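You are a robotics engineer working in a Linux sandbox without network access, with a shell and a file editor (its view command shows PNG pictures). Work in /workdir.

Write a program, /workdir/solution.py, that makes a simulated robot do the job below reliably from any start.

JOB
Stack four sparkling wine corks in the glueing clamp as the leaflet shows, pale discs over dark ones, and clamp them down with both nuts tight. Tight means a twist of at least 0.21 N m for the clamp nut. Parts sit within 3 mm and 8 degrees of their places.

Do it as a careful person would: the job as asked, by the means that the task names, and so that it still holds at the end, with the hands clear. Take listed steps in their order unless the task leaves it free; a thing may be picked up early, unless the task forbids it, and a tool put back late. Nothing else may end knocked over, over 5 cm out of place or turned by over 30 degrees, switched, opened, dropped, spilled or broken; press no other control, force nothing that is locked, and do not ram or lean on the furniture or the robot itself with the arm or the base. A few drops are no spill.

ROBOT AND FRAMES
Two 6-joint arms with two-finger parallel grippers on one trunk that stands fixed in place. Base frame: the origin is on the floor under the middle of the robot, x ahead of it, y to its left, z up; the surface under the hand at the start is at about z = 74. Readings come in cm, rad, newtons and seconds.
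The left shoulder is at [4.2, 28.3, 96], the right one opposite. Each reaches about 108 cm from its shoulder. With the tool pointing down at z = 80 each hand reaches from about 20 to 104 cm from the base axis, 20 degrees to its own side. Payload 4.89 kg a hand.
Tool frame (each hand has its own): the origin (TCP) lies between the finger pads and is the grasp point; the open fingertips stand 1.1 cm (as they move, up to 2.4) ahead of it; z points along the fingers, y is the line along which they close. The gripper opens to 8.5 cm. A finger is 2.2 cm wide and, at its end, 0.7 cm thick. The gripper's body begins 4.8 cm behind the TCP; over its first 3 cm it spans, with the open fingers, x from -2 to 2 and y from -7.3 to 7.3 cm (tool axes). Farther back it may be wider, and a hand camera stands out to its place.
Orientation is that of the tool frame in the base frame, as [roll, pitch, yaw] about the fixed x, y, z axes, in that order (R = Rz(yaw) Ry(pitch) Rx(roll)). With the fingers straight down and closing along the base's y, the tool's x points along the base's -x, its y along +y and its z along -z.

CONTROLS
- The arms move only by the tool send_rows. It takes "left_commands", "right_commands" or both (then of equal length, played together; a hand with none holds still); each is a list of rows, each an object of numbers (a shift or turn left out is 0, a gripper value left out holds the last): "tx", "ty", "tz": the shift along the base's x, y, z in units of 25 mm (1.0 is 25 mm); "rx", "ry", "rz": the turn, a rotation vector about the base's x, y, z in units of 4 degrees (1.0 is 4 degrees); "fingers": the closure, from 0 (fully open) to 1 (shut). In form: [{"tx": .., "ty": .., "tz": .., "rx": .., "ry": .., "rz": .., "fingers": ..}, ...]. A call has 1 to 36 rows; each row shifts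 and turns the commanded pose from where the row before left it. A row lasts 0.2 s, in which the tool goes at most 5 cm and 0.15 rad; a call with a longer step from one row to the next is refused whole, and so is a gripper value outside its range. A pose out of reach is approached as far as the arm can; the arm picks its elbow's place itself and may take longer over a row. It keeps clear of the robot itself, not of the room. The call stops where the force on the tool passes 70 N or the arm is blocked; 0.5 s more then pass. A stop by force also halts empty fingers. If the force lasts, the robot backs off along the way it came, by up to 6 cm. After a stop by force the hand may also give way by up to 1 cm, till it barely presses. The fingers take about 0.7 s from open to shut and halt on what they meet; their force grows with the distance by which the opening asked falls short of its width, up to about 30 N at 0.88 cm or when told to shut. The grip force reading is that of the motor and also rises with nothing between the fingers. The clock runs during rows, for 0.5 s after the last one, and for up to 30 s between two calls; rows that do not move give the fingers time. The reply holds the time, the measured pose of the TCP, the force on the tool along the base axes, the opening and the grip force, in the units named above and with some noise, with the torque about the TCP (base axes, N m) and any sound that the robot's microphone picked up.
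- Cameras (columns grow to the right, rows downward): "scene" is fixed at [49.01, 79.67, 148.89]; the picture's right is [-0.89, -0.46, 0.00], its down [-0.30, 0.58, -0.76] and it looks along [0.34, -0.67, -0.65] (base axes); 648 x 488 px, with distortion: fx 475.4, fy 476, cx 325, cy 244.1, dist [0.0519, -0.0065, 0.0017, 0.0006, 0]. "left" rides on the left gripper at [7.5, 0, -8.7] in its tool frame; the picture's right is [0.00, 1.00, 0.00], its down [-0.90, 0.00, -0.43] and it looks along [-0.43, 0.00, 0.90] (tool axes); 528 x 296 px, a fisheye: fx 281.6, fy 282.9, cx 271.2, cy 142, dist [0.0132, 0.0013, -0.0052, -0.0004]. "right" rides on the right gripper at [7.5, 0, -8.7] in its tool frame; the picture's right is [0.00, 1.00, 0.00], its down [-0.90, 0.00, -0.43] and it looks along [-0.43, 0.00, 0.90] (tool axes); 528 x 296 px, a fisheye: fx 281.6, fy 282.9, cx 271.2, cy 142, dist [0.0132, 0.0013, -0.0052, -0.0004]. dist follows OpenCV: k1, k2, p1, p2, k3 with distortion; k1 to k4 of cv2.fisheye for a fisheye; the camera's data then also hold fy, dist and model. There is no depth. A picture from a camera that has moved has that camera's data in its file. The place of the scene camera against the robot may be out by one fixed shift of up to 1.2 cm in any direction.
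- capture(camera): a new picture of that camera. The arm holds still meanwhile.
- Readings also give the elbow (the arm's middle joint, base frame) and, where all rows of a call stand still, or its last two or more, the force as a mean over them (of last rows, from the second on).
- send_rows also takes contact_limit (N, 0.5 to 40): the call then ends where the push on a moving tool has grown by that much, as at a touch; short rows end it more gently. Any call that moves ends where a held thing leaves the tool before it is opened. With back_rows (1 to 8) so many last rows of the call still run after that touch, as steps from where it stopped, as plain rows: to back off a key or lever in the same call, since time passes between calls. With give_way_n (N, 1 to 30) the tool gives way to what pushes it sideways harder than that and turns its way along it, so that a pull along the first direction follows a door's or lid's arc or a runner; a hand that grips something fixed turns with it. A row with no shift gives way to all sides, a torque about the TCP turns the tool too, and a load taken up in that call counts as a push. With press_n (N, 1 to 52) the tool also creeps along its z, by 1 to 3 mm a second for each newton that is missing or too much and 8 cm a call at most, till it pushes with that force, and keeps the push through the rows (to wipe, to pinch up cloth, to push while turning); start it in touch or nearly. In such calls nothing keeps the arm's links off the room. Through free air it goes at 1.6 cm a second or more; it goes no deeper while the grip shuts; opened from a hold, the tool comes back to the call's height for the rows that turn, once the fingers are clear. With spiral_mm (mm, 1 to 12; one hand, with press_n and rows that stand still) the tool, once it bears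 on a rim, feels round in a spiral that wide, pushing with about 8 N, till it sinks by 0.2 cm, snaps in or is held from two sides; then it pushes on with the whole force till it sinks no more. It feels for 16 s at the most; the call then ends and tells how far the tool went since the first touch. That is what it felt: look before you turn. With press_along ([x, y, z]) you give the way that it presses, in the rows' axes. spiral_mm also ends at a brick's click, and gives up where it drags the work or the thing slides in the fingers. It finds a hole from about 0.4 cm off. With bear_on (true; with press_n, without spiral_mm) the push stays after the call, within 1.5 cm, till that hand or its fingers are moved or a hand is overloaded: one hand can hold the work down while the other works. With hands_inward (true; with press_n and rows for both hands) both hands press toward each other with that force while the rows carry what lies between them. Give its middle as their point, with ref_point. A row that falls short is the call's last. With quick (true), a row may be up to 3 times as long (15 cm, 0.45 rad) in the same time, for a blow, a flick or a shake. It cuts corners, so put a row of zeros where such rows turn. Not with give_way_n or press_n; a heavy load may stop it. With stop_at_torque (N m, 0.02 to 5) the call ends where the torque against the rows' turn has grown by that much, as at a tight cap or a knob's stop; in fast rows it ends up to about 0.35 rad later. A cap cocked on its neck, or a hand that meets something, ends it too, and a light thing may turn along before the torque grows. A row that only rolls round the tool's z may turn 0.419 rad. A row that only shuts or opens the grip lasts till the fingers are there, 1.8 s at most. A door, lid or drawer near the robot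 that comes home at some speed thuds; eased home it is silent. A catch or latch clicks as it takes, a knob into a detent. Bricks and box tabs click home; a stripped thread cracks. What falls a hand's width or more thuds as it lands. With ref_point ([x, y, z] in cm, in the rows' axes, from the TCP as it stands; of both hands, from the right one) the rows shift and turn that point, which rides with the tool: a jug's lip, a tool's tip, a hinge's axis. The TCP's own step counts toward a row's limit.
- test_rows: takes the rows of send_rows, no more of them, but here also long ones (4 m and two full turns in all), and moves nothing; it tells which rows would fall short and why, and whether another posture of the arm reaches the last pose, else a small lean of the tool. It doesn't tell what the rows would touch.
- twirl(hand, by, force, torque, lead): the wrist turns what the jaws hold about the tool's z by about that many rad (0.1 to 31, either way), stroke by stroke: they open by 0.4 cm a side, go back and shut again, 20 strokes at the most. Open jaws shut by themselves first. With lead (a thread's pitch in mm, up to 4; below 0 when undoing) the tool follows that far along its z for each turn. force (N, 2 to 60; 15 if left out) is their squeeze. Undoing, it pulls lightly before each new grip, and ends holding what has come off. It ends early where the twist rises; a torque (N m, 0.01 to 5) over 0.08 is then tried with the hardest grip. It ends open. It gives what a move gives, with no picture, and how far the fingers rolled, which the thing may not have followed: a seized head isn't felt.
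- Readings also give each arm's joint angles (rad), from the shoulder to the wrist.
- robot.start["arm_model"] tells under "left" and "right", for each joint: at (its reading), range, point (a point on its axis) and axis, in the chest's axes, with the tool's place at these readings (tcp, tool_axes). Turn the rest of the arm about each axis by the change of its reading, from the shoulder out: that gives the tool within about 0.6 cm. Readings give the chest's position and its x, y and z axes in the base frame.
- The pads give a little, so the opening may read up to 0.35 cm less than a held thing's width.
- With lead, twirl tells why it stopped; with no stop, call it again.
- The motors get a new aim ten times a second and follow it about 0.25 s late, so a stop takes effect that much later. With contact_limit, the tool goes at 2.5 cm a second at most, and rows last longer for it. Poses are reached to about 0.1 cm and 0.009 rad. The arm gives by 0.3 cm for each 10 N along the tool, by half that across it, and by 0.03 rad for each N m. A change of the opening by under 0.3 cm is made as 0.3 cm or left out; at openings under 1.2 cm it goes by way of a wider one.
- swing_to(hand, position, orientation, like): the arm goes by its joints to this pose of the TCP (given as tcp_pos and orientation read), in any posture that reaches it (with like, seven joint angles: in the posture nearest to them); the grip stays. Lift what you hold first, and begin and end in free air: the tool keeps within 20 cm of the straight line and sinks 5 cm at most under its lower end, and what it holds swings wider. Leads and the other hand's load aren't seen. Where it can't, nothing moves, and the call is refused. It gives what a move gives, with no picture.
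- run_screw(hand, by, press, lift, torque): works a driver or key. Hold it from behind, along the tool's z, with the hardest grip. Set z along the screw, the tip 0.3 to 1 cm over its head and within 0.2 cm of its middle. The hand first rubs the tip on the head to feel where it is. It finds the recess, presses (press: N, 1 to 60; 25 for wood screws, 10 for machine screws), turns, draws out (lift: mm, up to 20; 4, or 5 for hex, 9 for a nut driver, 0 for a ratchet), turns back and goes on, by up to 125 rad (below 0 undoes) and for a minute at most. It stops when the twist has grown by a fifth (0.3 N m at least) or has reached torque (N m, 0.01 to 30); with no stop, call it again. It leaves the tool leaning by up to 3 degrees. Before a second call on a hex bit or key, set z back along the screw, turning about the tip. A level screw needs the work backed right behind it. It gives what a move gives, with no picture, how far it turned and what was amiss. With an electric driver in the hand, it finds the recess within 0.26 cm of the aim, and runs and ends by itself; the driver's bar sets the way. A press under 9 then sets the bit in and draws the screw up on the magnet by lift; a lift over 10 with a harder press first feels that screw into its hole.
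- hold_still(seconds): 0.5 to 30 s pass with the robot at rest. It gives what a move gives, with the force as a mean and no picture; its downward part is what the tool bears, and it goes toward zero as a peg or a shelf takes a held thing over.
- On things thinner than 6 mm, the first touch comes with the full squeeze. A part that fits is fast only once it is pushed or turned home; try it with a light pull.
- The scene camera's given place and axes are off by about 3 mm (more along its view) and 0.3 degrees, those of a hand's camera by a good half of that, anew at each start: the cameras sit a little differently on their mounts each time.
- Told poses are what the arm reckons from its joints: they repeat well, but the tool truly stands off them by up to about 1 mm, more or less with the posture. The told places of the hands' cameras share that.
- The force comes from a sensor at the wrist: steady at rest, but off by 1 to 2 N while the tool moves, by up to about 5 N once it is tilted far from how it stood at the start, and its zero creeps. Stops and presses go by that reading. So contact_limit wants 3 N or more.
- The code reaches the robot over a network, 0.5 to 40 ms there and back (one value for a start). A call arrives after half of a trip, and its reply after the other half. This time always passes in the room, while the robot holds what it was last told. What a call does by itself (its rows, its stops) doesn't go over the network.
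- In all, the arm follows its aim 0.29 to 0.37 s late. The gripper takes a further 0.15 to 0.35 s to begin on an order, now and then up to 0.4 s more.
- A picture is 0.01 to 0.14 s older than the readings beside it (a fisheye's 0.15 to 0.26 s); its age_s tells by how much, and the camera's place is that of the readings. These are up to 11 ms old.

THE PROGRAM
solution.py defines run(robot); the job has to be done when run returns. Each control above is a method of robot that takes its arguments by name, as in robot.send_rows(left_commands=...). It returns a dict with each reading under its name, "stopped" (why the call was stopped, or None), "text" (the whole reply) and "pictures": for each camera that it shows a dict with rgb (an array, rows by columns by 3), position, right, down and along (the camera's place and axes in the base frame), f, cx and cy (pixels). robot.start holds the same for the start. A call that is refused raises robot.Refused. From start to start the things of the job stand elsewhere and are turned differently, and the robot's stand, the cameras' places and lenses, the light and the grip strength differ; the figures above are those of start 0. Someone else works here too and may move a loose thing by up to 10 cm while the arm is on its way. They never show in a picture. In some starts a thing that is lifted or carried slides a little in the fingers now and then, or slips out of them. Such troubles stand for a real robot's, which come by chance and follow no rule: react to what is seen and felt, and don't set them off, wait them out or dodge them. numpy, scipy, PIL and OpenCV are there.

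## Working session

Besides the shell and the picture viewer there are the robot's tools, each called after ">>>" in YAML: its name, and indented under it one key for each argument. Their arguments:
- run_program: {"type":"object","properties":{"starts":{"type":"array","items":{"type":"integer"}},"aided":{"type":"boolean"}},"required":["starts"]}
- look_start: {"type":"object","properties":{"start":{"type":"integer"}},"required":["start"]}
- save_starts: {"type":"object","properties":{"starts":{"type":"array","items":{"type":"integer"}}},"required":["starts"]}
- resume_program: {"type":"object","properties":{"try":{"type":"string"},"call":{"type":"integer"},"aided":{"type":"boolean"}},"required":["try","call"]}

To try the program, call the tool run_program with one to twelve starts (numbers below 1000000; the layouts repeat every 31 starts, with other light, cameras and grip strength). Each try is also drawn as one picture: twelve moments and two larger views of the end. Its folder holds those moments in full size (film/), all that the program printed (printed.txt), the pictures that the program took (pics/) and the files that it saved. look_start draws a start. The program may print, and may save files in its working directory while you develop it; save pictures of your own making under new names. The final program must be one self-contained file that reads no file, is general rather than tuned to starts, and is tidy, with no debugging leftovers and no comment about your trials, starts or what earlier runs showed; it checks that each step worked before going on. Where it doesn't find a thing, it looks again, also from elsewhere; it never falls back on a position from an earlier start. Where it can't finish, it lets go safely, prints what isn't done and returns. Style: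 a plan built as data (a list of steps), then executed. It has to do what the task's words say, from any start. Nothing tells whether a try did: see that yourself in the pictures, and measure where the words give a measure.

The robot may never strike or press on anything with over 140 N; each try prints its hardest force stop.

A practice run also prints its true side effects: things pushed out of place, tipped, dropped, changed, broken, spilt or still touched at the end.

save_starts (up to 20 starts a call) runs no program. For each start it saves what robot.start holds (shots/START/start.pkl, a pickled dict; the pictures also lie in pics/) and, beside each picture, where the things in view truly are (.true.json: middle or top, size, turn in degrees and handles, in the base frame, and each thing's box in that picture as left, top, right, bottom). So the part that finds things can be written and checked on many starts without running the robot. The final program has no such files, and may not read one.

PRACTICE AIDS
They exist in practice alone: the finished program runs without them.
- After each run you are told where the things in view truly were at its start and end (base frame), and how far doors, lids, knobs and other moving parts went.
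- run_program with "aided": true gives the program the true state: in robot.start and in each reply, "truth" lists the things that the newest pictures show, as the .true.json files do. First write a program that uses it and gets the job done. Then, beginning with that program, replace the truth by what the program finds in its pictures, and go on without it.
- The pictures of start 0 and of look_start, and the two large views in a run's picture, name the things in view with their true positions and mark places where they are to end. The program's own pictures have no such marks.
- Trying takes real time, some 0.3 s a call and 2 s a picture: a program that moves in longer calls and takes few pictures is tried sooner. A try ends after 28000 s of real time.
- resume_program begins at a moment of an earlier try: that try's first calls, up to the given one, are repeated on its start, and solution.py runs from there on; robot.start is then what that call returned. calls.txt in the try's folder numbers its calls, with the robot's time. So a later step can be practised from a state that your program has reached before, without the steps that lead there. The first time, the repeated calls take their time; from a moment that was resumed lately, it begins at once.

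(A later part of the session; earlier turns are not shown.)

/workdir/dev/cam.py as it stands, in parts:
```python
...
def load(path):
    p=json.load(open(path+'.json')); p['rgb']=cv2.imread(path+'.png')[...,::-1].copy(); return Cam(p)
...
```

```bash
cd /workdir && cat src/f_reach.py src/g_hand.py
```

```text
# ---------------------------------------------------------------- reach and room

WRIST_ASIDE = 13.35
WRIST_LINK = 10.0
LONGEST_SPAN = 80.6
WIDEST_ROLL = 162.0
LINK_RADIUS = 6.0


def grown(heights, radius):
    """The heights spread out by about this radius."""
    steps = round(radius / CELL)
    corners = round(0.414 * steps)
    heights = cv2.dilate(heights, np.ones((2 * corners + 1, 2 * corners + 1), np.uint8))
    return cv2.dilate(heights, round_kernel(CELL), iterations=steps - corners)


class Relief:
    """The heights of all that stands on the table, but for the things, cages and studs left out."""

    def __init__(self, bench, without=()):
        self.heights = bench.fixed.astype(np.float32)
        for slab in bench.slabs.values():
            if slab not in without:
                self.add_slab(slab)
        for part in bench.parts:
            if part not in without:
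                self.add_round(part.xy, RADIUS, part.top + 0.2)
        if "base" in bench.slabs and bench.base not in without:
            self.add_clamp(bench, without)

    def add(self, xy, extent, inside, top):
        (x0, x1), (y0, y1) = cells([xy - extent - 1.0, xy + extent + 1.0])
        window = self.heights[x0:x1, y0:y1]
        np.maximum(window, np.where(inside(GRID[x0:x1, y0:y1]) < 0.4, top, TABLE), out=window)

    def add_round(self, xy, radius, top):
        self.add(xy, radius, lambda points: np.linalg.norm(points - xy, axis=-1) - radius, top)

    def add_slab(self, slab):
        self.add(slab.xy, math.hypot(*slab.size[:2]) / 2, slab.outside, slab.top)

    def add_clamp(self, bench, without):
        for along, stack in zip(CAGES, bench.stacks):
            if along not in without:
                for sign in itertools.product((-1, 1), repeat=2):
                    self.add_round(bench.base.point(*(np.multiply(sign, PIN_OFFSET) + [along, 0])), 0.2, PIN_TOP + 0.2)
                for kind in stack:
                    self.add_round(bench.base.point(along), GRIP[kind][0] / 2, SEAT[kind] + HEIGHT[kind])
        for along in STUDS:
            if along not in without:
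                self.add_round(bench.base.point(along), 1.5 if bench.bar_on else 0.4, STUD_TOP + 0.3)
        if bench.bar_on:
            self.add_slab(replace(bench.base, kind="bar", foot=SEAT["bar"]))

    def add_arm(self, arm, pose):
        for point in (*arm.links(pose), pose.p, (pose.p + pose.wrist) / 2, pose.p + pose.axes @ CAMERA_PLACE):
            self.add_round(point[:2], LINK_RADIUS, TALL)
        return self

    @cached_property
    def wide(self):
        """The heights with room to spare, for travelling."""
        return grown(self.heights, 1.0) + 0.8

    @cached_property
    def widest(self):
        """The heights that the middles of the arm's links must stay above."""
        return grown(self.heights, LINK_RADIUS) + LINK_RADIUS


def height_above(heights, points):
    return float((points[:, 2] - heights[cells(points)]).min())


@dataclass(eq=False)
class Arm:
    """The geometry of an arm; its wrist lies aside of its plane, toward the robot's middle."""
    shoulder: np.ndarray

    def facing(self, wrist):
        offset = wrist[:2] - self.shoulder[:2]
        return bearing(offset) + np.sign(self.shoulder[1]) * math.degrees(math.asin(WRIST_ASIDE / math.hypot(*offset)))

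    def links(self, pose):
        """Points in the wrist's three joints and in the forearm."""
        wrist = pose.wrist
        (x, y), (a, b, c) = heading(self.facing(wrist)), pose.axes[:, 2]
        second = wrist - WRIST_LINK * unit(np.array([-c * x, -c * y, a * x + b * y]))
        first = second + np.sign(self.shoulder[1]) * WRIST_ASIDE * np.array([-y, x, 0.0])
        return np.array([wrist, second, first, *(first + share * (self.shoulder - first) for share in (0.1, 0.2))])

    def roll(self, pose):
        """About how far the wrist is rolled from its middle position."""
        return wrap(pose.yaw - self.facing(pose.wrist))

    def unwound(self, pose):
        """The same pose, its yaw counted as the wrist has to roll to it."""
        return replace(pose, yaw=self.facing(pose.wrist) + self.roll(pose))

    def slack(self, pose):
        """How much longer the arm could stretch in this pose; below zero where it is out of reach."""
        wrist, second, first = self.links(pose)[:3]
        roll = math.degrees(math.acos(np.clip((second - wrist) @ pose.axes[:, 0] / WRIST_LINK, -1.0, 1.0)))
        return LONGEST_SPAN - float(np.linalg.norm(first - self.shoulder)) if roll < WIDEST_ROLL else -99.0

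    def room(self, pose, relief, shape, travelling=False):
        """How far the arm, with this shape on its tool, stays clear of things and of its limits."""
        room = min(self.slack(pose), height_above(relief.widest, self.links(pose)))
        if room < -1.0:
            return room
        return min(room, height_above(relief.wide if travelling else relief.heights, pose.p + shape @ pose.axes.T))

    def drawn_in(self, pose, by):
        return pose.shifted(by * unit(self.shoulder[:2] - pose.wrist[:2]))

    def route(self, start, goal, relief, shape):
        """The corners of a clear and low way from one pose to the other."""
        start, goal = self.unwound(start), self.unwound(goal)
        least = min(0.0, *(self.room(pose, relief, shape, True) - 0.05 for pose in (start, goal)))
        detours = itertools.product((None, 0, 2, 4, 7, 10, 14), (0, 3, 7, 14))
        for rise, draw in sorted(detours, key=lambda detour: (-1 if detour[0] is None else detour[0]) + detour[1]):
            ends = [pose if rise is None else pose.at(max(start.p[2], goal.p[2]) + rise) for pose in (start, goal)]
            corners = [start, *(self.drawn_in(pose, draw) for pose in ends), goal]
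            if all(self.room(pose, relief, shape, True) >= least
                   for a, b in zip(corners, corners[1:]) for pose in a.way_to(b, 1.5)):
                return [b for a, b in zip(corners, corners[1:]) if np.linalg.norm(b.p - a.p) > 0.01] or [goal]
        raise Trouble("there is no clear way for the hand")


# ---------------------------------------------------------------- moving the hands

MOST_ROWS = 36
ROW_SHIFT = 2.5
ROW_TURN = 4.0
STILL = {"tx": 0.0}


class Hand:
    """An arm with its gripper and camera. Both hands share the newest readings."""

    def __init__(self, robot, side, readings):
        self.robot, self.side, self.readings = robot, side, readings
        self.arm = Arm(np.add(robot.start["arm_model"][side]["point"][0], robot.start["chest position"]))
        self.mount_error = np.zeros(6)
        self.calibrated = False
        self.base = None
        self.held = None
        self.load = []

    def reading(self, name):
        return np.array(self.readings[f"{self.side}_{name}"], float)

    @property
    def width(self):
        return float(self.reading("grip_width"))

    @property
    def axes(self):
        return Rotation.from_euler("xyz", self.reading("orientation")).as_matrix()

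    @property
    def pose(self):
        axes = self.axes
        yaw = bearing(axes[:, 1]) - 90
        lean = bearing([-axes[2, 2], axes[:2, 2] @ heading(yaw)])
        return self.arm.unwound(Pose(self.reading("tcp_pos"), yaw, lean))

    def shape(self, opening=None):
        """Points on the hand and its load, in the tool frame."""
        points = hand_points(round(min(self.width, FULL_OPENING) if opening is None else opening, 1))
        return np.concatenate([points, *self.load])

    def rows(self, way):
        """The rows that lead through these poses, from where the hand is."""
        rows, p, axes = [], self.reading("tcp_pos"), self.axes
        for pose in way:
            turn = Rotation.from_matrix(pose.axes @ axes.T).as_rotvec(degrees=True)
            values = [*(pose.p - p) / ROW_SHIFT, *turn / ROW_TURN]
            rows.append(dict(zip(("tx", "ty", "tz", "rx", "ry", "rz"), map(float, values))))
            p, axes = pose.p, pose.axes
        return rows

    def call(self, control, **arguments):
        """Calls a control of the robot and tells why it stopped, if it did."""
        self.readings.update(getattr(self.robot, control)(**arguments))
        stopped = self.readings["stopped"]
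        if stopped and "left the tool" in stopped:
            self.held, self.load = None, []
            raise Trouble("the part slipped out of the fingers")
        return stopped

    def send(self, rows, **options):
        for first in range(0, len(rows), MOST_ROWS):
            stopped = self.call("send_rows", **{f"{self.side}_commands": rows[first:first + MOST_ROWS]}, **options)
            if stopped:
                return stopped
        return None

    def move(self, *corners, opening=None, step=4.0):
        """Goes through these poses, pausing at each, and comes to rest in the last."""
        way = [self.pose]
        for corner in corners:
            way += way[-1].way_to(self.arm.unwound(corner), step)
            way.append(way[-1])
        rows = self.rows(way[1:]) + [STILL]
        if opening is not None:
            rows[0]["fingers"] = 1.0 - opening / FULL_OPENING
        stopped = self.send(rows)
        if stopped or np.linalg.norm(self.pose.p - way[-1].p) > 0.6:
            raise Trouble(f"the {self.side} hand did not arrive: {stopped or 'it fell short'}")

    def travel(self, goal, relief, opening=None):
        shape = np.concatenate([self.shape(), self.shape(opening)])
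        self.move(*self.arm.route(self.pose, goal, relief, shape), opening=opening)

    def feel(self, goal, force=6.0, step=0.4):
        """Goes to the pose unless something bars the way; tells how far it stopped short."""
        short = np.inf
        for _ in range(6):
            stopped = self.send(self.rows(self.pose.way_to(self.arm.unwound(goal), step)), contact_limit=force)
            before, short = short, float(np.linalg.norm(self.pose.p - goal.p))
            if not stopped or short < 0.15 or short > before - 0.15:
                break
        return short

    def grip(self, width):
        self.send([{"fingers": float(np.clip(1.0 - width / FULL_OPENING, 0.0, 1.0))}])

    def look(self):
        picture = self.robot.capture(camera=self.side)["pictures"][self.side]
        pose = self.pose
        outlines = [box_points([box], 1.5) for box in hand_boxes(min(self.width, FULL_OPENING)) if box[2][1] > -8.0]
        return View(picture, [pose.p + points @ pose.axes.T for points in outlines + self.load], self.mount_error)
```

```bash
cd /workdir && cat src/h_plan.py; cat dev/spy.py; cat dev/build.sh; cat dev/tplan.py
```

```text
# ---------------------------------------------------------------- planning grasps

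LEANS = (0, 10, -10, 20, -20, 27, -27, 34, -34, 41, -41, 47)
ALL_YAWS = tuple(range(0, 360, 10))
LOOK_RISE = 6.0
MOUTH_GAP = 1.4
NUT_START = SEAT["nut"] + 0.62
STUD_WIDTH = 0.8
RELAY_COST = 100.0


@dataclass(eq=False)
class Site:
    """A thing where it is to be taken or left: from how high, at which yaws, and what is no obstacle then."""
    thing: object
    rise: float
    yaws: tuple
    without: tuple
    floor: float = -np.inf

    def pose(self, yaw, lean):
        """The grasp here with the yaw that is nearest to this one."""
        if self.yaws is not ALL_YAWS:
            yaw += min((wrap(suited - yaw) for suited in self.yaws), key=abs)
        return grasp(self.thing, yaw, lean, self.floor)


def table_site(thing):
    yaws = (thing.yaw, thing.yaw + 180) if thing.kind == "bar" else ALL_YAWS
    floor = TABLE + SLAB_SIZE["disc tray"][2] + 0.2 if thing.foot == PEDESTAL_TOP else thing.foot
    return Site(thing, LOOK_RISE, yaws, (thing,), floor)


def clamp_site(base, kind, along):
    """The fingers close across the base, so that they pass between the pins."""
    across = (base.yaw, base.yaw + 180)
    if kind == "bar":
        return Site(replace(base, kind=kind, foot=SEAT[kind]), STUD_TOP + MOUTH_GAP - SEAT[kind], across, ())
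    foot, mouth, yaws = (NUT_START, STUD_TOP, ALL_YAWS) if kind == "nut" else (SEAT[kind], PIN_TOP, across)
    return Site(Part(kind, at_height(base.point(along), foot)), mouth + MOUTH_GAP - foot, yaws, (along,))


def stud_pinch(base, along, yaw, lean):
    """Low enough not to tip the base, and high enough for the stud's end to clear the palm."""
    return pinch(at_height(base.point(along), STUD_TOP - 5.2), STUD_TOP - 6.6, STUD_WIDTH, yaw, lean)


def nut_pinch(base, along, yaw):
    return pinch(at_height(base.point(along), STUD_TOP), SEAT["nut"] + 0.25, 2 * RADIUS, yaw, 0.0)


def base_way(base, goal, count):
    change = np.array([*(goal.xy - base.xy), goal.yaw - base.yaw])
    return [base.moved(change * share) for share in np.linspace(0.0, 1.0, count)]


@dataclass(eq=False)
class Transfer:
    hand: Hand
    source: Site
    pick: Pose
    target: Site
    place: Pose
    cost: float


class Planner:
    """Finds hands and poses for the bench as it is now."""

    def __init__(self, bench, hands):
        self.bench, self.hands = bench, hands
        self.relief = lru_cache(None)(lambda *without: Relief(bench, without))
        self.grasps = lru_cache(None)(self.find_grasps)

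    def clear(self, hand, pose, rise, width, relief):
        """Whether the open hand can come down to this pose from so high."""
        shape = hand_points(width + GRIP_PLAY)
        return all(hand.arm.room(pose.shifted(z=z), relief, shape) >= 0 for z in (rise, 0.0))

    def find_grasps(self, hand, site, lean):
        poses = (hand.arm.unwound(site.pose(yaw, lean)) for yaw in site.yaws)
        width = GRIP[site.thing.kind][0]
        return [pose for pose in poses if self.clear(hand, pose, site.rise, width, self.relief(*site.without))]

    def direct(self, source, target, leans=LEANS):
        """The best way to take the thing straight to the target. It stays level, as the lean is kept."""
        found = []
        for lean, hand in itertools.product(leans, self.hands):
            if found and abs(lean) > min(transfer.cost for transfer in found):
                break
            picks = self.grasps(hand, source, lean) if self.grasps(hand, target, lean) else []
            places = self.grasps(hand, target, lean)
            strain = {pose: 5.0 * max(2.0 - hand.arm.slack(pose), 0.0) + max(abs(hand.arm.roll(pose)) - 120, 0) / 8
                      for pose in picks + places}
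            found += [Transfer(hand, source, pick, target, place,
                               abs(lean) + strain[pick] + strain[place] + abs(pick.yaw - place.yaw) / 30)
                      for pick in picks for place in places]
        return min(found, key=lambda transfer: transfer.cost, default=None)

    def free_sites(self, thing, goal, keep_off=()):
        """Sites for the thing with room all round, those on the way to the goal first."""
        relief = Relief(self.bench, (thing,))
        for slab in keep_off:
            relief.add_slab(slab)
        if "disc" in thing.kind:
            for xy in sorted(self.bench.pedestals(), key=lambda xy: distance(xy, goal)):
                if all(distance(xy, part.xy) > 3.5 for part in self.bench.parts):
                    yield table_site(Part(thing.kind, at_height(xy, PEDESTAL_TOP)))
        taken = grown(relief.heights, 2.5) > TABLE
        grid = GRID[::10, ::10][~taken[::10, ::10]]
        for xy in sorted(grid, key=lambda xy: distance(xy, thing.xy) / 2 + distance(xy, goal)):
            spot = replace(thing, xy=xy) if thing.kind == "bar" else Part(thing.kind, at_height(xy, TABLE))
            body = spot.body()[:, :2]
            if not taken[cells(body)].any() and ((body > self.bench.rim[0] + 3) & (body < self.bench.rim[1] - 3)).all():
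                yield table_site(spot)

    def relay(self, source, goal, onward, keep_off=()):
        """A transfer to a free site from which it can go on; onward tells the cost of that."""
        best = None
        leans = [lean for lean in LEANS if any(self.grasps(hand, source, lean) for hand in self.hands)]
        for site in itertools.islice(self.free_sites(source.thing, goal, keep_off), 120):
            site = replace(site, without=source.without)
            second = onward(site)
            first = second is not None and self.direct(source, site, leans)
            if first:
                first.cost += second + 25.0 * ("disc" in site.thing.kind and site.thing.foot == TABLE)
                best = min(best or first, first, key=lambda transfer: transfer.cost)
                if second < 12.0:
                    break
        if best is None:
            raise Trouble(f"the {source.thing.kind} is out of reach")
        return best

    def next_transfer(self, things, targets):
        """The next transfer for the first target, with the things shared out among all targets."""
        sources = [table_site(thing) for thing in things]
        offers = [[self.direct(source, target) for source in sources] for target in targets]
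        costs = [[(offer.cost if offer else RELAY_COST) + distance(source.thing.xy, target.thing.xy) ** 2 / 500
                  for offer, source in zip(row, sources)] for row, target in zip(offers, targets)]
        chosen = dict(zip(*optimize.linear_sum_assignment(costs))).get(0, np.argmin(costs[0]))

        def onward(site):
            transfer = self.direct(site, targets[0])
            return transfer and transfer.cost

        return offers[0][chosen] or self.relay(sources[chosen], targets[0].thing.xy, onward)

    def nut_pose(self, base, along):
        """The hand that best reaches this stud from straight above, and its pose there."""
        poses = {hand: nut_pinch(base, along, hand.arm.facing(base.point(along))) for hand in self.hands}
        hand = max(self.hands, key=lambda hand: hand.arm.slack(poses[hand]))
        return hand, poses[hand]

    def nut_slack(self, base):
        return min(hand.arm.slack(pose.shifted(z=2.5)) for hand, pose in (self.nut_pose(base, s) for s in STUDS))

    def stud_holds(self, way):
        """For each hand a stud, a yaw and a lean with which both can slide the base along this way."""
        def holds(hand, along):
            for lean, turn in itertools.product((0, 12, 22, 30, 37, 43), (0, 20, -20, 40, -40, 65, -65, 90, -90)):
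                yaw = hand.arm.facing(way[0].point(along)) + turn
                first, last = (stud_pinch(base, along, yaw + base.yaw - way[0].yaw, lean) for base in (way[0], way[-1]))
                if all(self.clear(hand, pose, 7.5, STUD_WIDTH, relief) for pose, relief in zip((first, last), reliefs[along])):
                    yield hand, along, yaw, lean, first

        after = copy.copy(self.bench)
        after.slabs = {**after.slabs, "base": way[-1]}
        reliefs = {along: (self.relief(along), Relief(after, (along,))) for along in STUDS}
        pairs = [pair for studs in (STUDS, STUDS[::-1])
                 for pair in itertools.product(*(itertools.islice(holds(*both), 8) for both in zip(self.hands, studs)))]
        for one, other in sorted(pairs, key=lambda pair: pair[0][3] + pair[1][3]):
            relief = Relief(self.bench, (other[1],)).add_arm(one[0].arm, one[4])
            if self.clear(other[0], other[4], 7.5, STUD_WIDTH, relief):
                return one[:4], other[:4]
        return None

    def base_move(self):
        """The shortest slide of the base that brings both studs within reach, and what lies in its way."""
        base = self.bench.base
        movable = [thing for thing in (*self.bench.parts, self.bench.slabs.get("bar")) if thing and thing.foot == TABLE]
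        barred = grown(Relief(self.bench, (base, *movable)).heights, 1.0) > TABLE
        barred &= base.outside(GRID) > 0.0
        changes = [np.array([*shift, turn]) for shift in square(18.0, 1.0).reshape(-1, 2) for turn in range(-28, 29, 4)]
        best = (np.inf, None, None)
        for length, change in sorted(((math.hypot(*c[:2]) + 0.15 * abs(c[2]), c) for c in changes), key=lambda e: e[0]):
            goal = base.moved(change)
            if length > best[0]:
                break
            if self.nut_slack(goal) < 1.5 or goal.body()[:, 0].min() < self.bench.rim[0, 0] + 2.0:
                continue
            way = base_way(base, goal, 8)
            if any(barred[cells(slab.body())].any() for slab in way):
                continue
            blocking = [thing for thing in movable if min(slab.outside(thing.body()[:, :2]).min() for slab in way[1:])
                        < min(1.5, base.outside(thing.body()[:, :2]).min() - 0.05)]
            cost = length + sum(12.0 if thing.kind == "bar" else 5.0 for thing in blocking)
            if cost < best[0]:
                best = (cost, goal, blocking)
        if best[1] is None:
            raise Trouble("there is no room to bring the clamp within reach")
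        return best[1:]

    def slab_look(self, hand, slab):
        """A pose from which the hand sees the whole slab, as nearly from its side as may be."""
        middle, shape = at_height(slab.xy, slab.top), hand.shape(None if hand.held else FULL_OPENING)
        options = itertools.product((25, 29, 34, 40), (0, 12, 25, 38), (0, 20, -20, 40, -40), (90, -90))
        for gap, lean, turn, side in sorted(options, key=lambda o: 2 * o[0] + o[1] / 2 + abs(o[2]) / 2):
            pose = hand.arm.unwound(aimed(middle, gap, slab.yaw + side + turn, lean))
            if abs(hand.arm.roll(pose)) < 125 and hand.arm.room(pose, self.relief(), shape, True) >= 0.3:
                return pose
        raise Trouble(f"the {hand.side} hand cannot get a look at the {slab.kind}")


import pickle as _pickle, sys as _sys, time as _time
np.set_printoptions(precision=2,suppress=True,linewidth=200)
class Spy:
    """dev only: logs every call and keeps the pictures."""
    def __init__(s,robot):
        s.r=robot; s.start=robot.start; s.Refused=robot.Refused; s.last=robot.start; s.shots=[]; s.n=0
        s.f=open('log.txt','w'); s.truth=robot.start.get('truth'); s.hands={}
    def log(s,*a): print(*a,file=s.f,flush=True)
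    def save(s): _pickle.dump(s.shots,open('shots.pkl','wb'))
    def who(s):
        f=_sys._getframe(2); names=[]
        while f and len(names)<4:
            n=f.f_code.co_name
            if n not in('call','send','<listcomp>','<genexpr>','<lambda>','run','_run','execute','<module>'): names.append(n)
            if n in('run','_run'): break
            f=f.f_back
        return '<'.join(names)
    def __getattr__(s,name):
        def call(**k):
            s.n+=1; who=s.who()
            try: r=getattr(s.r,name)(**k)
            except s.Refused as e: s.log(f'  #{s.n} {name} REFUSED {e}'); raise
            if r.get('truth'): s.truth=r['truth']
            if name=='capture':
                c=k['camera']; p=dict(r['pictures'][c]); p.update(name=who,cam=c,truth=r.get('truth'),n=s.n)
                if c!='scene':
                    p.update(tcp=np.array(s.last[c+'_tcp_pos']),R=Rotation.from_euler('xyz',s.last[c+'_orientation']).as_matrix(),w=s.last[c+'_grip_width'])
                    if c in s.hands: p.update(load=list(s.hands[c].load),err=np.array(s.hands[c].mount_error))
                s.shots.append(p); s.log(f'  #{s.n} shot {len(s.shots)-1} {c} {who}')
            else:
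                s.last=r
                for h in('left','right'):
                    if h+'_commands' in k or k.get('hand')==h:
                        R=Rotation.from_euler('xyz',r[h+'_orientation']).as_matrix(); yaw=wrap(bearing(R[:,1])-90)
                        lean=bearing([-R[2,2],R[:2,2]@heading(yaw)])
                        x=' '.join(f'{a}={b}' for a,b in k.items() if 'commands' not in a and a!='hand')
                        s.log(f"  #{s.n} t{r['clock']} {h[0]} {who} {len(k.get(h+'_commands',[]))}r {x} {r[h+'_tcp_pos']} y{yaw:.1f} l{lean:.1f} F{r[h+'_contact_force']} w{r[h+'_grip_width']}"+(f" STOP {r['stopped'][:60]}" if r['stopped'] else '')+(f" rolled {r.get('fingers rolled')}" if name=='twirl' else ''))
            return r
        return call
#!/bin/sh
cd /workdir && cat src/*.py > solution.py && for f in "$@"; do cat $f >> solution.py; done; python3 -c "import ast;ast.parse(open('/workdir/solution.py').read())"
import sys; sys.path.insert(0,'dev')
from data import *
class Fake:
    def __init__(s,i): s.start=pickle.load(open(f'shots/{i}/start.pkl','rb'))
def tryroute(pl,t):
    h=t.hand; w=GRIP[t.source.thing.kind][0]
    a,b=t.pick.shifted(z=t.source.rise),t.place.shifted(z=t.target.rise)
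    load=(t.source.thing.body()-t.pick.p)@t.pick.axes
    try:
        r=h.arm.route(a,b,pl.relief(t.source.thing),np.concatenate([hand_points(w),load]))
        L=sum(np.linalg.norm(q.p-p.p) for p,q in zip([a]+r,r))-np.linalg.norm(a.p-b.p)
        return '!' if L>15 else ''
    except Trouble: return 'NOROUTE'
def name(t): return f"{t.hand.side[0]}{t.pick.lean:.0f}"
def apply(b,t):
    th,new=t.source.thing,t.target.thing
    if th.kind=='bar': b.slabs['bar']=new
    else: b.parts=[new if p is th else p for p in b.parts]
for i in map(int,sys.argv[1:]):
    b=pickle.load(open(f'tmp/bench{i}.pkl','rb')); R=Fake(i); H=[Hand(R,s,dict(R.start)) for s in('left','right')]
    out=f'{i}: '; t0=time.time()
    try:
        pl=Planner(b,H)
        if pl.nut_slack(b.base)<0:
            goal,blocking=pl.base_move(); way=base_way(b.base,goal,8)
            out+=f'MOVE {goal.xy-b.base.xy} {goal.yaw-b.base.yaw:.0f} '
            for th in blocking:
                t=Planner(b,H).relay(table_site(th),th.xy,lambda s:0.0,way); out+=f'clear {th.kind} {name(t)} '; apply(b,t)
            holds=Planner(b,H).stud_holds(way)
            out+=str(holds and [(round(y),l) for _,_,y,l in holds])+' '; b.slabs['base']=goal
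        for kind,places in(('body',CAGES),('dark disc',CAGES),('pale disc',CAGES),('pad',CAGES),('bar',(0.,)),('nut',STUDS)):
            places=sorted(places,key=lambda a:-b.base.point(a)[1]); out+='| '
            for k,along in enumerate(places):
                things=lambda:[b.slabs['bar']] if kind=='bar' else b.loose(kind)
                if not things(): out+='none '; continue
                for n in range(3):
                    pl=Planner(b,H); targets=[clamp_site(b.base,kind,a) for a in places[k:]]
                    t=pl.next_transfer(things(),targets); out+=name(t)+tryroute(pl,t)
                    if t.target is targets[0]: pl.slab_look(t.hand,b.base); break
                    out+='>P>' if t.target.thing.foot>75 else '>T>'; apply(b,t)
                out+=' '
                if kind=='bar': pl.slab_look(t.hand,b.slabs['bar']); del b.slabs['bar']; b.bar_on=True
                else:
                    b.parts.remove(t.source.thing)
                    if kind!='nut': b.stacks[CAGES.index(along)].append(kind)
    except Trouble as e: out+=f'TROUBLE {e}'
    print(out,f'{time.time()-t0:.0f}s',flush=True)
```

View /workdir/start0/pics/000_scene.png

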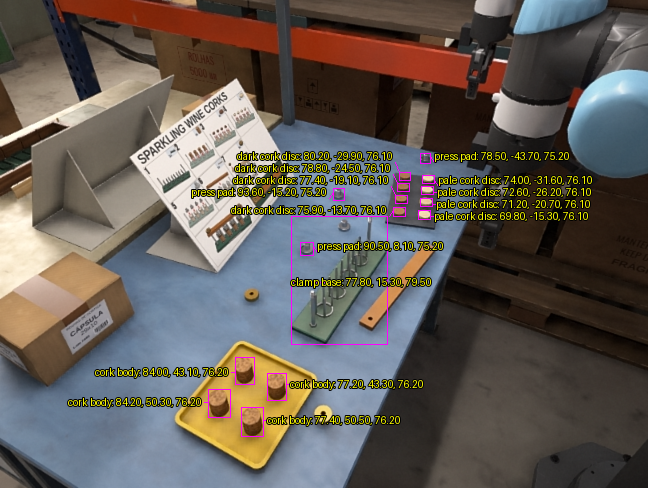

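```bash
cd /workdir && cat dev/data.py dev/tsurvey.py tmp/e10.py dev/mont.py; cat tmp/o1.txt tmp/o2.txt
```

```text
import sys; sys.path.insert(0,'/workdir/dev'); sys.path.insert(0,'/workdir')
from solution import *
from mont import mont
import pickle,glob,json,time
np.set_printoptions(precision=2,suppress=True,linewidth=180)
KIND={'cork body':'body','dark cork disc':'dark disc','pale cork disc':'pale disc','press pad':'pad','clamp nut':'nut'}
def spose(s):
    if 'R' in s:
        R=s['R']; yaw=bearing(R[:,1])-90
        return Pose(s['tcp'],yaw,math.degrees(math.atan2(R[:2,2]@heading(yaw),-R[2,2])))
    yaw=bearing(s['along']); return Pose(s['position']+np.r_[7.5*heading(yaw),-8.75],yaw)
def hv(s,err=np.zeros(6)):
    pose=spose(s)
    o=[box_points([b],1.5) for b in hand_boxes(min(s.get('w',8.5),8.5)) if b[2][1]>-8]+list(s.get('load',[]))
    return View(s,[pose.p+q@pose.axes.T for q in o],err)
def tparts(truth): return [Part(KIND[t['name']],np.array([*t['centre'][:2],t['foot_top_z'][0]])) for t in truth if t['name'] in KIND and t['tilt']<3]
def shots(run): return pickle.load(open(f'/workdir/runs/{run}/shots.pkl','rb'))
def draw(v,things,scale=2):
    im=cv2.resize(np.clip(v.rgb,0,255).astype('u1')[...,::-1],None,fx=scale,fy=scale,interpolation=cv2.INTER_CUBIC)
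    for t in things:
        for q in v.project(t.edges(v.origin)[0]):
            if abs(q).max()<3000: cv2.circle(im,tuple(int(a) for a in (q+.5)*scale),1,(0,0,255),-1)
    return im
import sys; sys.path.insert(0,'dev')
from data import *
def picture(b,views):
    im=np.ascontiguousarray(np.clip(chart(views,74.8),0,255).astype('u1')[...,::-1])
    im[b.fixed>100]//=2
    px=lambda xy:tuple(int(a) for a in cells(xy))[::-1]
    for s in b.slabs.values():
        c=s.point(np.array([1,1,-1,-1])*s.size[0]/2,np.array([1,-1,-1,1])*s.size[1]/2)
        cv2.polylines(im,[np.array([px(q) for q in c])],True,(0,0,255))
    col={'body':(0,0,0),'dark disc':(0,0,255),'pale disc':(255,0,0),'pad':(0,160,0),'nut':(255,0,255)}
    for p in b.parts: cv2.circle(im,px(p.xy),9,col[p.kind],1)
    cv2.rectangle(im,px(b.rim[0]),px(b.rim[1]),(0,255,255))
    return np.ascontiguousarray(im[::-1,::-1])
if __name__=='__main__':
  ims=[]; ST={}
  for run in sys.argv[1:]:
    i=int(run.split('start')[1])%31; views=[hv(s) for s in shots(run)[:6]]
    t=time.time(); b=Bench(); b.survey(views)
    T=json.load(open(f'shots/{i}/pics/000_scene.true.json'))['things']
    e=[min([distance(p.xy,q.xy) for q in b.loose(p.kind)] or [99]) for p in tparts(T)]
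    tb=[t for t in T if t['name']=='clamp base'][0]
    ch={id(p) for p in b.parts}
    rej=sorted([(round(float(m),2),p.kind) for m,p in b.debug if all(distance(p.xy,q.xy)>2.5 for q in b.parts)])[::-1][:2]
    rival=min([m-m2 for m,p in b.debug if id(p) in ch for m2,q in b.debug if q.kind!=p.kind and distance(p.xy,q.xy)<2.5]+[9])
    for p in b.parts:
        near=best_views(views,p.p,3); face=p.p+at_height(circle(.95,16),RIMS[p.kind][0][1])
        w,g,_=max(tuple(np.median(tints(v.colours(face)[0]),axis=1)) for v in near); ST.setdefault(p.kind,[]).append((w,g,w-g))
    print(i,f'{time.time()-t:.1f}s',len(b.slabs),len(b.parts),'err',round(max(e),2),'base',b.base.xy-tb['centre'][:2],round(wrap(b.base.yaw-tb['yaw'],180),1),'min',round(min(m for m,p in b.debug if id(p) in ch),2),'rival',round(rival,2),rej,b.rim.ravel())
    ims.append(picture(b,views)); pickle.dump(b,open(f'tmp/bench{i}.pkl','wb'))
  mont(ims,4,'tmp/a.png',0.72)
  for k in ST: print(k,np.percentile(ST[k],[0,50,100],axis=0).T.ravel())
def run(robot):
    robot=Spy(robot); readings=dict(robot.start); b=Bench()
    H={s:Hand(robot,s,readings) for s in('left','right')}; robot.hands=H
    PARK={'left':Pose(np.array([52,46,102.])),'right':Pose(np.array([52,-26,102.]))}
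    S={'left':[(70,42),(87,42),(84,8),(70,8)],'right':[(70,-24),(86,-24)]}
    try:
        H['right'].move(PARK['right']); views=[]
        for s in('left','right'):
            for x,y in S[s]:
                H[s].move(Pose(np.array([x,y,97.]))); views.append(H[s].look())
            H[s].move(PARK[s])
        T=robot.start['truth']
        for s,name in(('left','cork body'),('right','pale cork disc')):
            h=H[s]; P=[t for t in T if t['name']==name]
            t=min(P,key=lambda t:distance(t['centre'],(70,25 if s=='left' else -20)))
            p=np.array([*t['centre'][:2],t['foot_top_z'][1]]); f=h.arm.facing(p)
            h.move(Pose(at_height(p[:2],92),f))
            for dy,z in((-120,7),(0,7),(120,7),(60,15)):
                h.move(Pose(p+[0,0,z+(2 if s=='right' else 0)],f+dy),opening=4.1); h.look()
            tb=[t for t in T if t['name']=='clamp base'][0]
            for dy in(-50,0,50):
                yaw=wrap(tb['yaw']+90-f,180)+f+dy
                g=Pose(at_height(np.array(tb['centre'][:2])-3*heading(yaw),89.),yaw)
                if h.arm.slack(g)<0: g=h.arm.drawn_in(g,0.5-h.arm.slack(g)*1.1)
                if g.p[0]<92: h.move(h.pose.at(max(89,h.pose.p[2])),g); h.look()
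            h.move(PARK[s])
    except Trouble as e: print(e)
    robot.save()
import cv2,sys,numpy as np
def mont(ims,cols,out,scale=1.0,labels=None):
    L=[]
    for k,i in enumerate(ims):
        if isinstance(i,str): lab=i.split('/')[-1]; i=cv2.imread(i)
        else: lab=None
        if labels: lab=labels[k]
        i=cv2.resize(i,None,fx=scale,fy=scale,interpolation=cv2.INTER_CUBIC if scale>=1 else cv2.INTER_AREA)
        if lab: cv2.putText(i,str(lab),(4,16),0,0.5,(0,255,255),1)
        L.append(i)
    h=max(i.shape[0] for i in L); w=max(i.shape[1] for i in L)
    L=[cv2.copyMakeBorder(i,0,h-i.shape[0],0,w-i.shape[1],0) for i in L]
    while len(L)%cols: L.append(np.zeros_like(L[0]))
    cv2.imwrite(out,np.vstack([np.hstack(L[k:k+cols]) for k in range(0,len(L),cols)]))
if __name__=='__main__':
    mont(sys.argv[4:],int(sys.argv[2]),sys.argv[1],float(sys.argv[3]))
0: | l0 l0 l0 l0 | l0 l10 r0 r0 | l0 l10 r10 r0 | l-10 r34 r10 r0 | l0 | l0 l0  4s
1: | l0 l0 l0 l0 | r10 r0 r0 r0 | r10 r0 r0 r0 | l0 r20 r0 r0 | r0 | l0 l27  3s
2: MOVE [-7.  3.] -28 clear nut l0 [(-2, 0), (17, 30)] | l0 l0 l0 l0 | l10 l20 r27 l27 | l0 l10 l10 l20 | l27 r-41 r27 r20 | l0 | l0 l0  15s
3: | l0 l0 l0 l0 | l10 r-10 r0 r0 | l0 r-10 r0 r0 | l10 r-20 r10 r0 | l0 | l0 l0  3s
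4: | l0 l0 l0 l0 | l0 r-10 r0 r0 | l0 l0 r0 r10 | l10 r27 r0 r10 | l0 | l0 l10  4s
5: | l0 l0 l0 l0 | l20 r20 r10 r0 | l-10 r20 r10 r0 | l10 r20 r20 r0 | l0 | l0 l20  5s
6: | l0 l0 l0 l0 | l0 r10 r0 r0 | l0 r10 r0 r0 | l20 r20 r34 r0 | l0 | l0 l10  4s
7: MOVE [-2.  1.] -8 [(0, 0), (20, 12)] | l0 l0 l0 l0 | r27>T>l0 l20 l27 r0>T>l0 | l10 l10 l20 l27 | l0 l41 r34 r20 | l0 | l0 l0  5s
8: | l0 l0 l0 l0 | l0 l10 r10 r0 | l0 l0 l10 r0 | l-10 l0 r27 r10 | TROUBLE the bar is out of reach 4s
9: MOVE [-2.  0.] 24 clear pad l10 [(-53, 12), (29, 0)] | l0 l0 l0 l0 | r20 r0 r0 r0 | l0 r10 r0 r0 | l10 l0 r0 r34 | l0 | l0 l0  5s
10: MOVE [-1. -1.] -28 [(-9, 0), (37, 22)] | l0 l0 l0 l0 | l10 l20 r-10 r0 | l0 l10 r-10 r0 | l0 l0 r20 r10 | l0 | l0 l10  5s
11: | l0 l0 l0 l0 | l10 l10 r0 r0 | l0 l0 r0 r0 | l20 l34 r10 r-20 | l0 | l0 l10  4s
12 12.2s 4 18 err 0.43 base [0.32 0.11] -0.2 min 0.82 rival 0.13 [(0.45, 'dark disc'), (0.42, 'dark disc')] [ 60.5  -48.75 106.5   69.  ]
14 11.4s 4 18 err 0.39 base [ 0.1  -0.12] -0.3 min 0.87 rival 0.08 [(0.49, 'dark disc'), (0.47, 'dark disc')] [ 60.25 -49.5  107.5   68.75]
16 11.9s 4 18 err 0.4 base [-0.04  0.16] -0.3 min 0.82 rival 0.15 [(0.51, 'dark disc'), (0.44, 'dark disc')] [ 60.25 -49.   108.5   69.  ]
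19 10.2s 4 18 err 0.3 base [ 0.39 -0.15] -0.3 min 0.82 rival 0.2 [(0.63, 'body'), (0.47, 'dark disc')] [ 60.25 -49.5  107.75  69.25]
21 9.8s 4 18 err 0.51 base [0.16 0.14] 0.4 min 0.9 rival 0.13 [(0.46, 'dark disc'), (0.44, 'dark disc')] [ 60.5  -48.75 107.75  69.  ]
23 9.6s 4 18 err 0.4 base [ 0.06 -0.03] 0.2 min 0.84 rival 0.15 [(0.53, 'dark disc'), (0.46, 'dark disc')] [ 60.25 -49.5  104.    68.75]
24 10.8s 4 18 err 0.26 base [-0.12 -0.04] -0.1 min 0.75 rival 0.2 [(0.44, 'dark disc'), (0.43, 'dark disc')] [ 60.  -49.  106.5  69. ]
26 11.6s 4 18 err 0.47 base [ 0.4  -0.05] 0.4 min 0.86 rival 0.18 [(0.67, 'nut'), (0.48, 'dark disc')] [ 60.5  -48.75 107.75  69.  ]
27 9.9s 4 18 err 0.35 base [-0.02  0.16] 0.4 min 0.77 rival 0.17 [(0.5, 'dark disc'), (0.43, 'dark disc')] [ 60.25 -49.25 107.    69.  ]
28 11.0s 4 18 err 0.5 base [-0.05 -0.09] 0.0 min 0.84 rival 0.16 [(0.45, 'dark disc'), (0.44, 'dark disc')] [ 60.25 -49.   103.25  69.  ]
29 10.7s 4 18 err 0.23 base [0.1  0.11] 0.2 min 0.83 rival 0.17 [(0.42, 'dark disc'), (0.4, 'dark disc')] [ 60.25 -49.25 108.    69.  ]
30 10.4s 4 18 err 0.63 base [0.3  0.07] -0.1 min 0.86 rival 0.25 [(0.48, 'dark disc'), (0.46, 'dark disc')] [ 60.25 -49.5  107.5   69.  ]
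body [ 0.17  0.23  0.25 -0.02 -0.01  0.01  0.16  0.23  0.27]
dark disc [ 0.22  0.23  0.26 -0.05 -0.03 -0.02  0.24  0.26  0.31]
pale disc [0.01 0.07 0.12 0.01 0.03 0.06 0.   0.04 0.1 ]
pad [-0.01  0.01  0.1  -0.07 -0.01  0.   -0.01  0.02  0.17]
nut [0.22 0.29 0.31 0.06 0.09 0.11 0.14 0.21 0.24]
```

```bash
cd /workdir && cat tmp/e6.py tmp/e7.py; python3 -c "
import pickle
s=pickle.load(open('shots/0/start.pkl','rb'))
print(s['arm_model']['left']['range'], s['arm_model']['left']['at'], s['arm_model']['right']['at']); print([k for k in s])"; grep -i -h "twirl\|rolled" runs/013_start0/printed.txt | head -12
```

```text
def tail(x): print('  ',x.last['stopped'],x.last.get('fingers rolled'),x.last.get('strokes'),[l for l in x.last['text'].split('\n') if not l.startswith(('left','right','chest','clock','fing','stro','stop'))])
def profile(x,h,st,n,d,lim):
    p=x.pose(h); x.go(h,p.at(89.5),Pose(at_height(st,89.5),100),w=4.5); x.go(h,Pose(at_height(st,86.45),100),step=1,hold=2)
    x.grip(h,0)
    x.send(h,[{}]*3); t0=x.last[h+'_torque'][2]; y0=x.pose(h).yaw; out=[]
    for k in range(n):
        x.send(h,[{'rz':-d/4,'tz':-d/360*.125/2.5},{},{}]); out.append((round(y0-x.pose(h).yaw),round(x.last[h+'_torque'][2]-t0,2)))
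        if abs(out[-1][1])>lim: break
    print(out); x.grip(h,4.5)
def touch(x,h,xy,z):
    p=x.pose(h); x.go(h,p.at(89.5),Pose(at_height(xy,89.5),0),w=0); x.go(h,Pose(at_height(xy,z+2.4+.6),0),hold=2)
    x.last=x.r.send_rows(**{h+'_commands':x.rows(h,[Pose(at_height(xy,z+2.4-.6),0)],.08)},contact_limit=3)
    return round(x.p(h)[2]-2.37,2)
def heights(x,h): print('H',[touch(x,h,plate.point(s),z) for s,z in((12.8,85.2),(9,83.8),(-9,83.8),(-12.8,85.2))])
def run(robot):
    x=X(robot); h='left'
    x.go(h,Pose(at_height(plate.point(0),90),0,0))
    heights(x,h)
    for s in(-12.8,-12.8,-12.8):
        profile(x,h,plate.point(s),12,18,.33)
    heights(x,h)
    for s in(12.8,-12.8,12.8):
        profile(x,h,plate.point(s),12,18,.33)
    heights(x,h)
    x.go(h,x.pose(h).at(92)); x.go(h,Pose(at_height(plate.point(0)+[3,0],90),0,25),hold=2); x.shot(h,'side')
def tail(x,t): print(t,x.last['stopped'],x.last.get('fingers rolled'),x.last.get('strokes'),[l for l in x.last['text'].split('\n') if not l.startswith(('left','right','chest','clock','fing','stro','stop'))],x.last['clock'],x.last['left_tcp_pos'])
def over(x,h,st,yaw=0):
    p=x.pose(h); x.go(h,p.at(89.5),Pose(at_height(st,89.5),yaw),w=4.5); x.go(h,Pose(at_height(st,86.3),yaw),step=1,hold=2)
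def touch(x,h,xy,z):
    p=x.pose(h); x.go(h,p.at(89.5),Pose(at_height(xy,89.5),0),w=0); x.go(h,Pose(at_height(xy,z+2.4+.6),0),hold=2)
    x.last=x.r.send_rows(**{h+'_commands':x.rows(h,[Pose(at_height(xy,z+2.4-.6),0)],.08)},contact_limit=3)
    return round(float(x.p(h)[2]-2.37),2)
def heights(x,h): print('H',[touch(x,h,plate.point(s),z) for s,z in((12.8,85.2),(-12.8,85.2))])
def run(robot):
    x=X(robot); h='left'
    x.go(h,Pose(at_height(plate.point(0),90),0,0))
    for tq in(0.25,0.3,0.4,0.55,0.8):
        for s in(-12.8,12.8):
            over(x,h,plate.point(s))
            x.last=robot.twirl(hand=h,by=4.0,lead=1.25,torque=tq); tail(x,f'{tq} {s}')
        heights(x,h)
    x.go(h,x.pose(h).at(92)); x.go(h,Pose(at_height(plate.point(0)+[3,0],90),0,25),hold=2); x.shot(h,'side')
[[-2.96706, 2.96706], [-1.65806, 1.95477], [0.0, 0.0], [0.03491, 2.86234], [-1.15192, 4.76475], [-2.96706, 2.96706], [-3.05433, 3.05433]] [0.13387, -0.02094, 0.0, 1.78111, 1.76034, 1.57062, 0.13387] [0.03142, 0.27733, 0.0, 1.47306, 1.74987, 1.57097, 0.03211]
['stopped', 'text', 'clock', 'left_tcp_pos', 'left_orientation', 'left_contact_force', 'left_torque', 'left_grip_width', 'left_gripper_force', 'left_joint angles', 'left_elbow', 'right_tcp_pos', 'right_orientation', 'right_contact_force', 'right_torque', 'right_grip_width', 'right_gripper_force', 'right_joint angles', 'right_elbow', 'chest position', 'chest axes', 'pictures', 'arm_model']
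```

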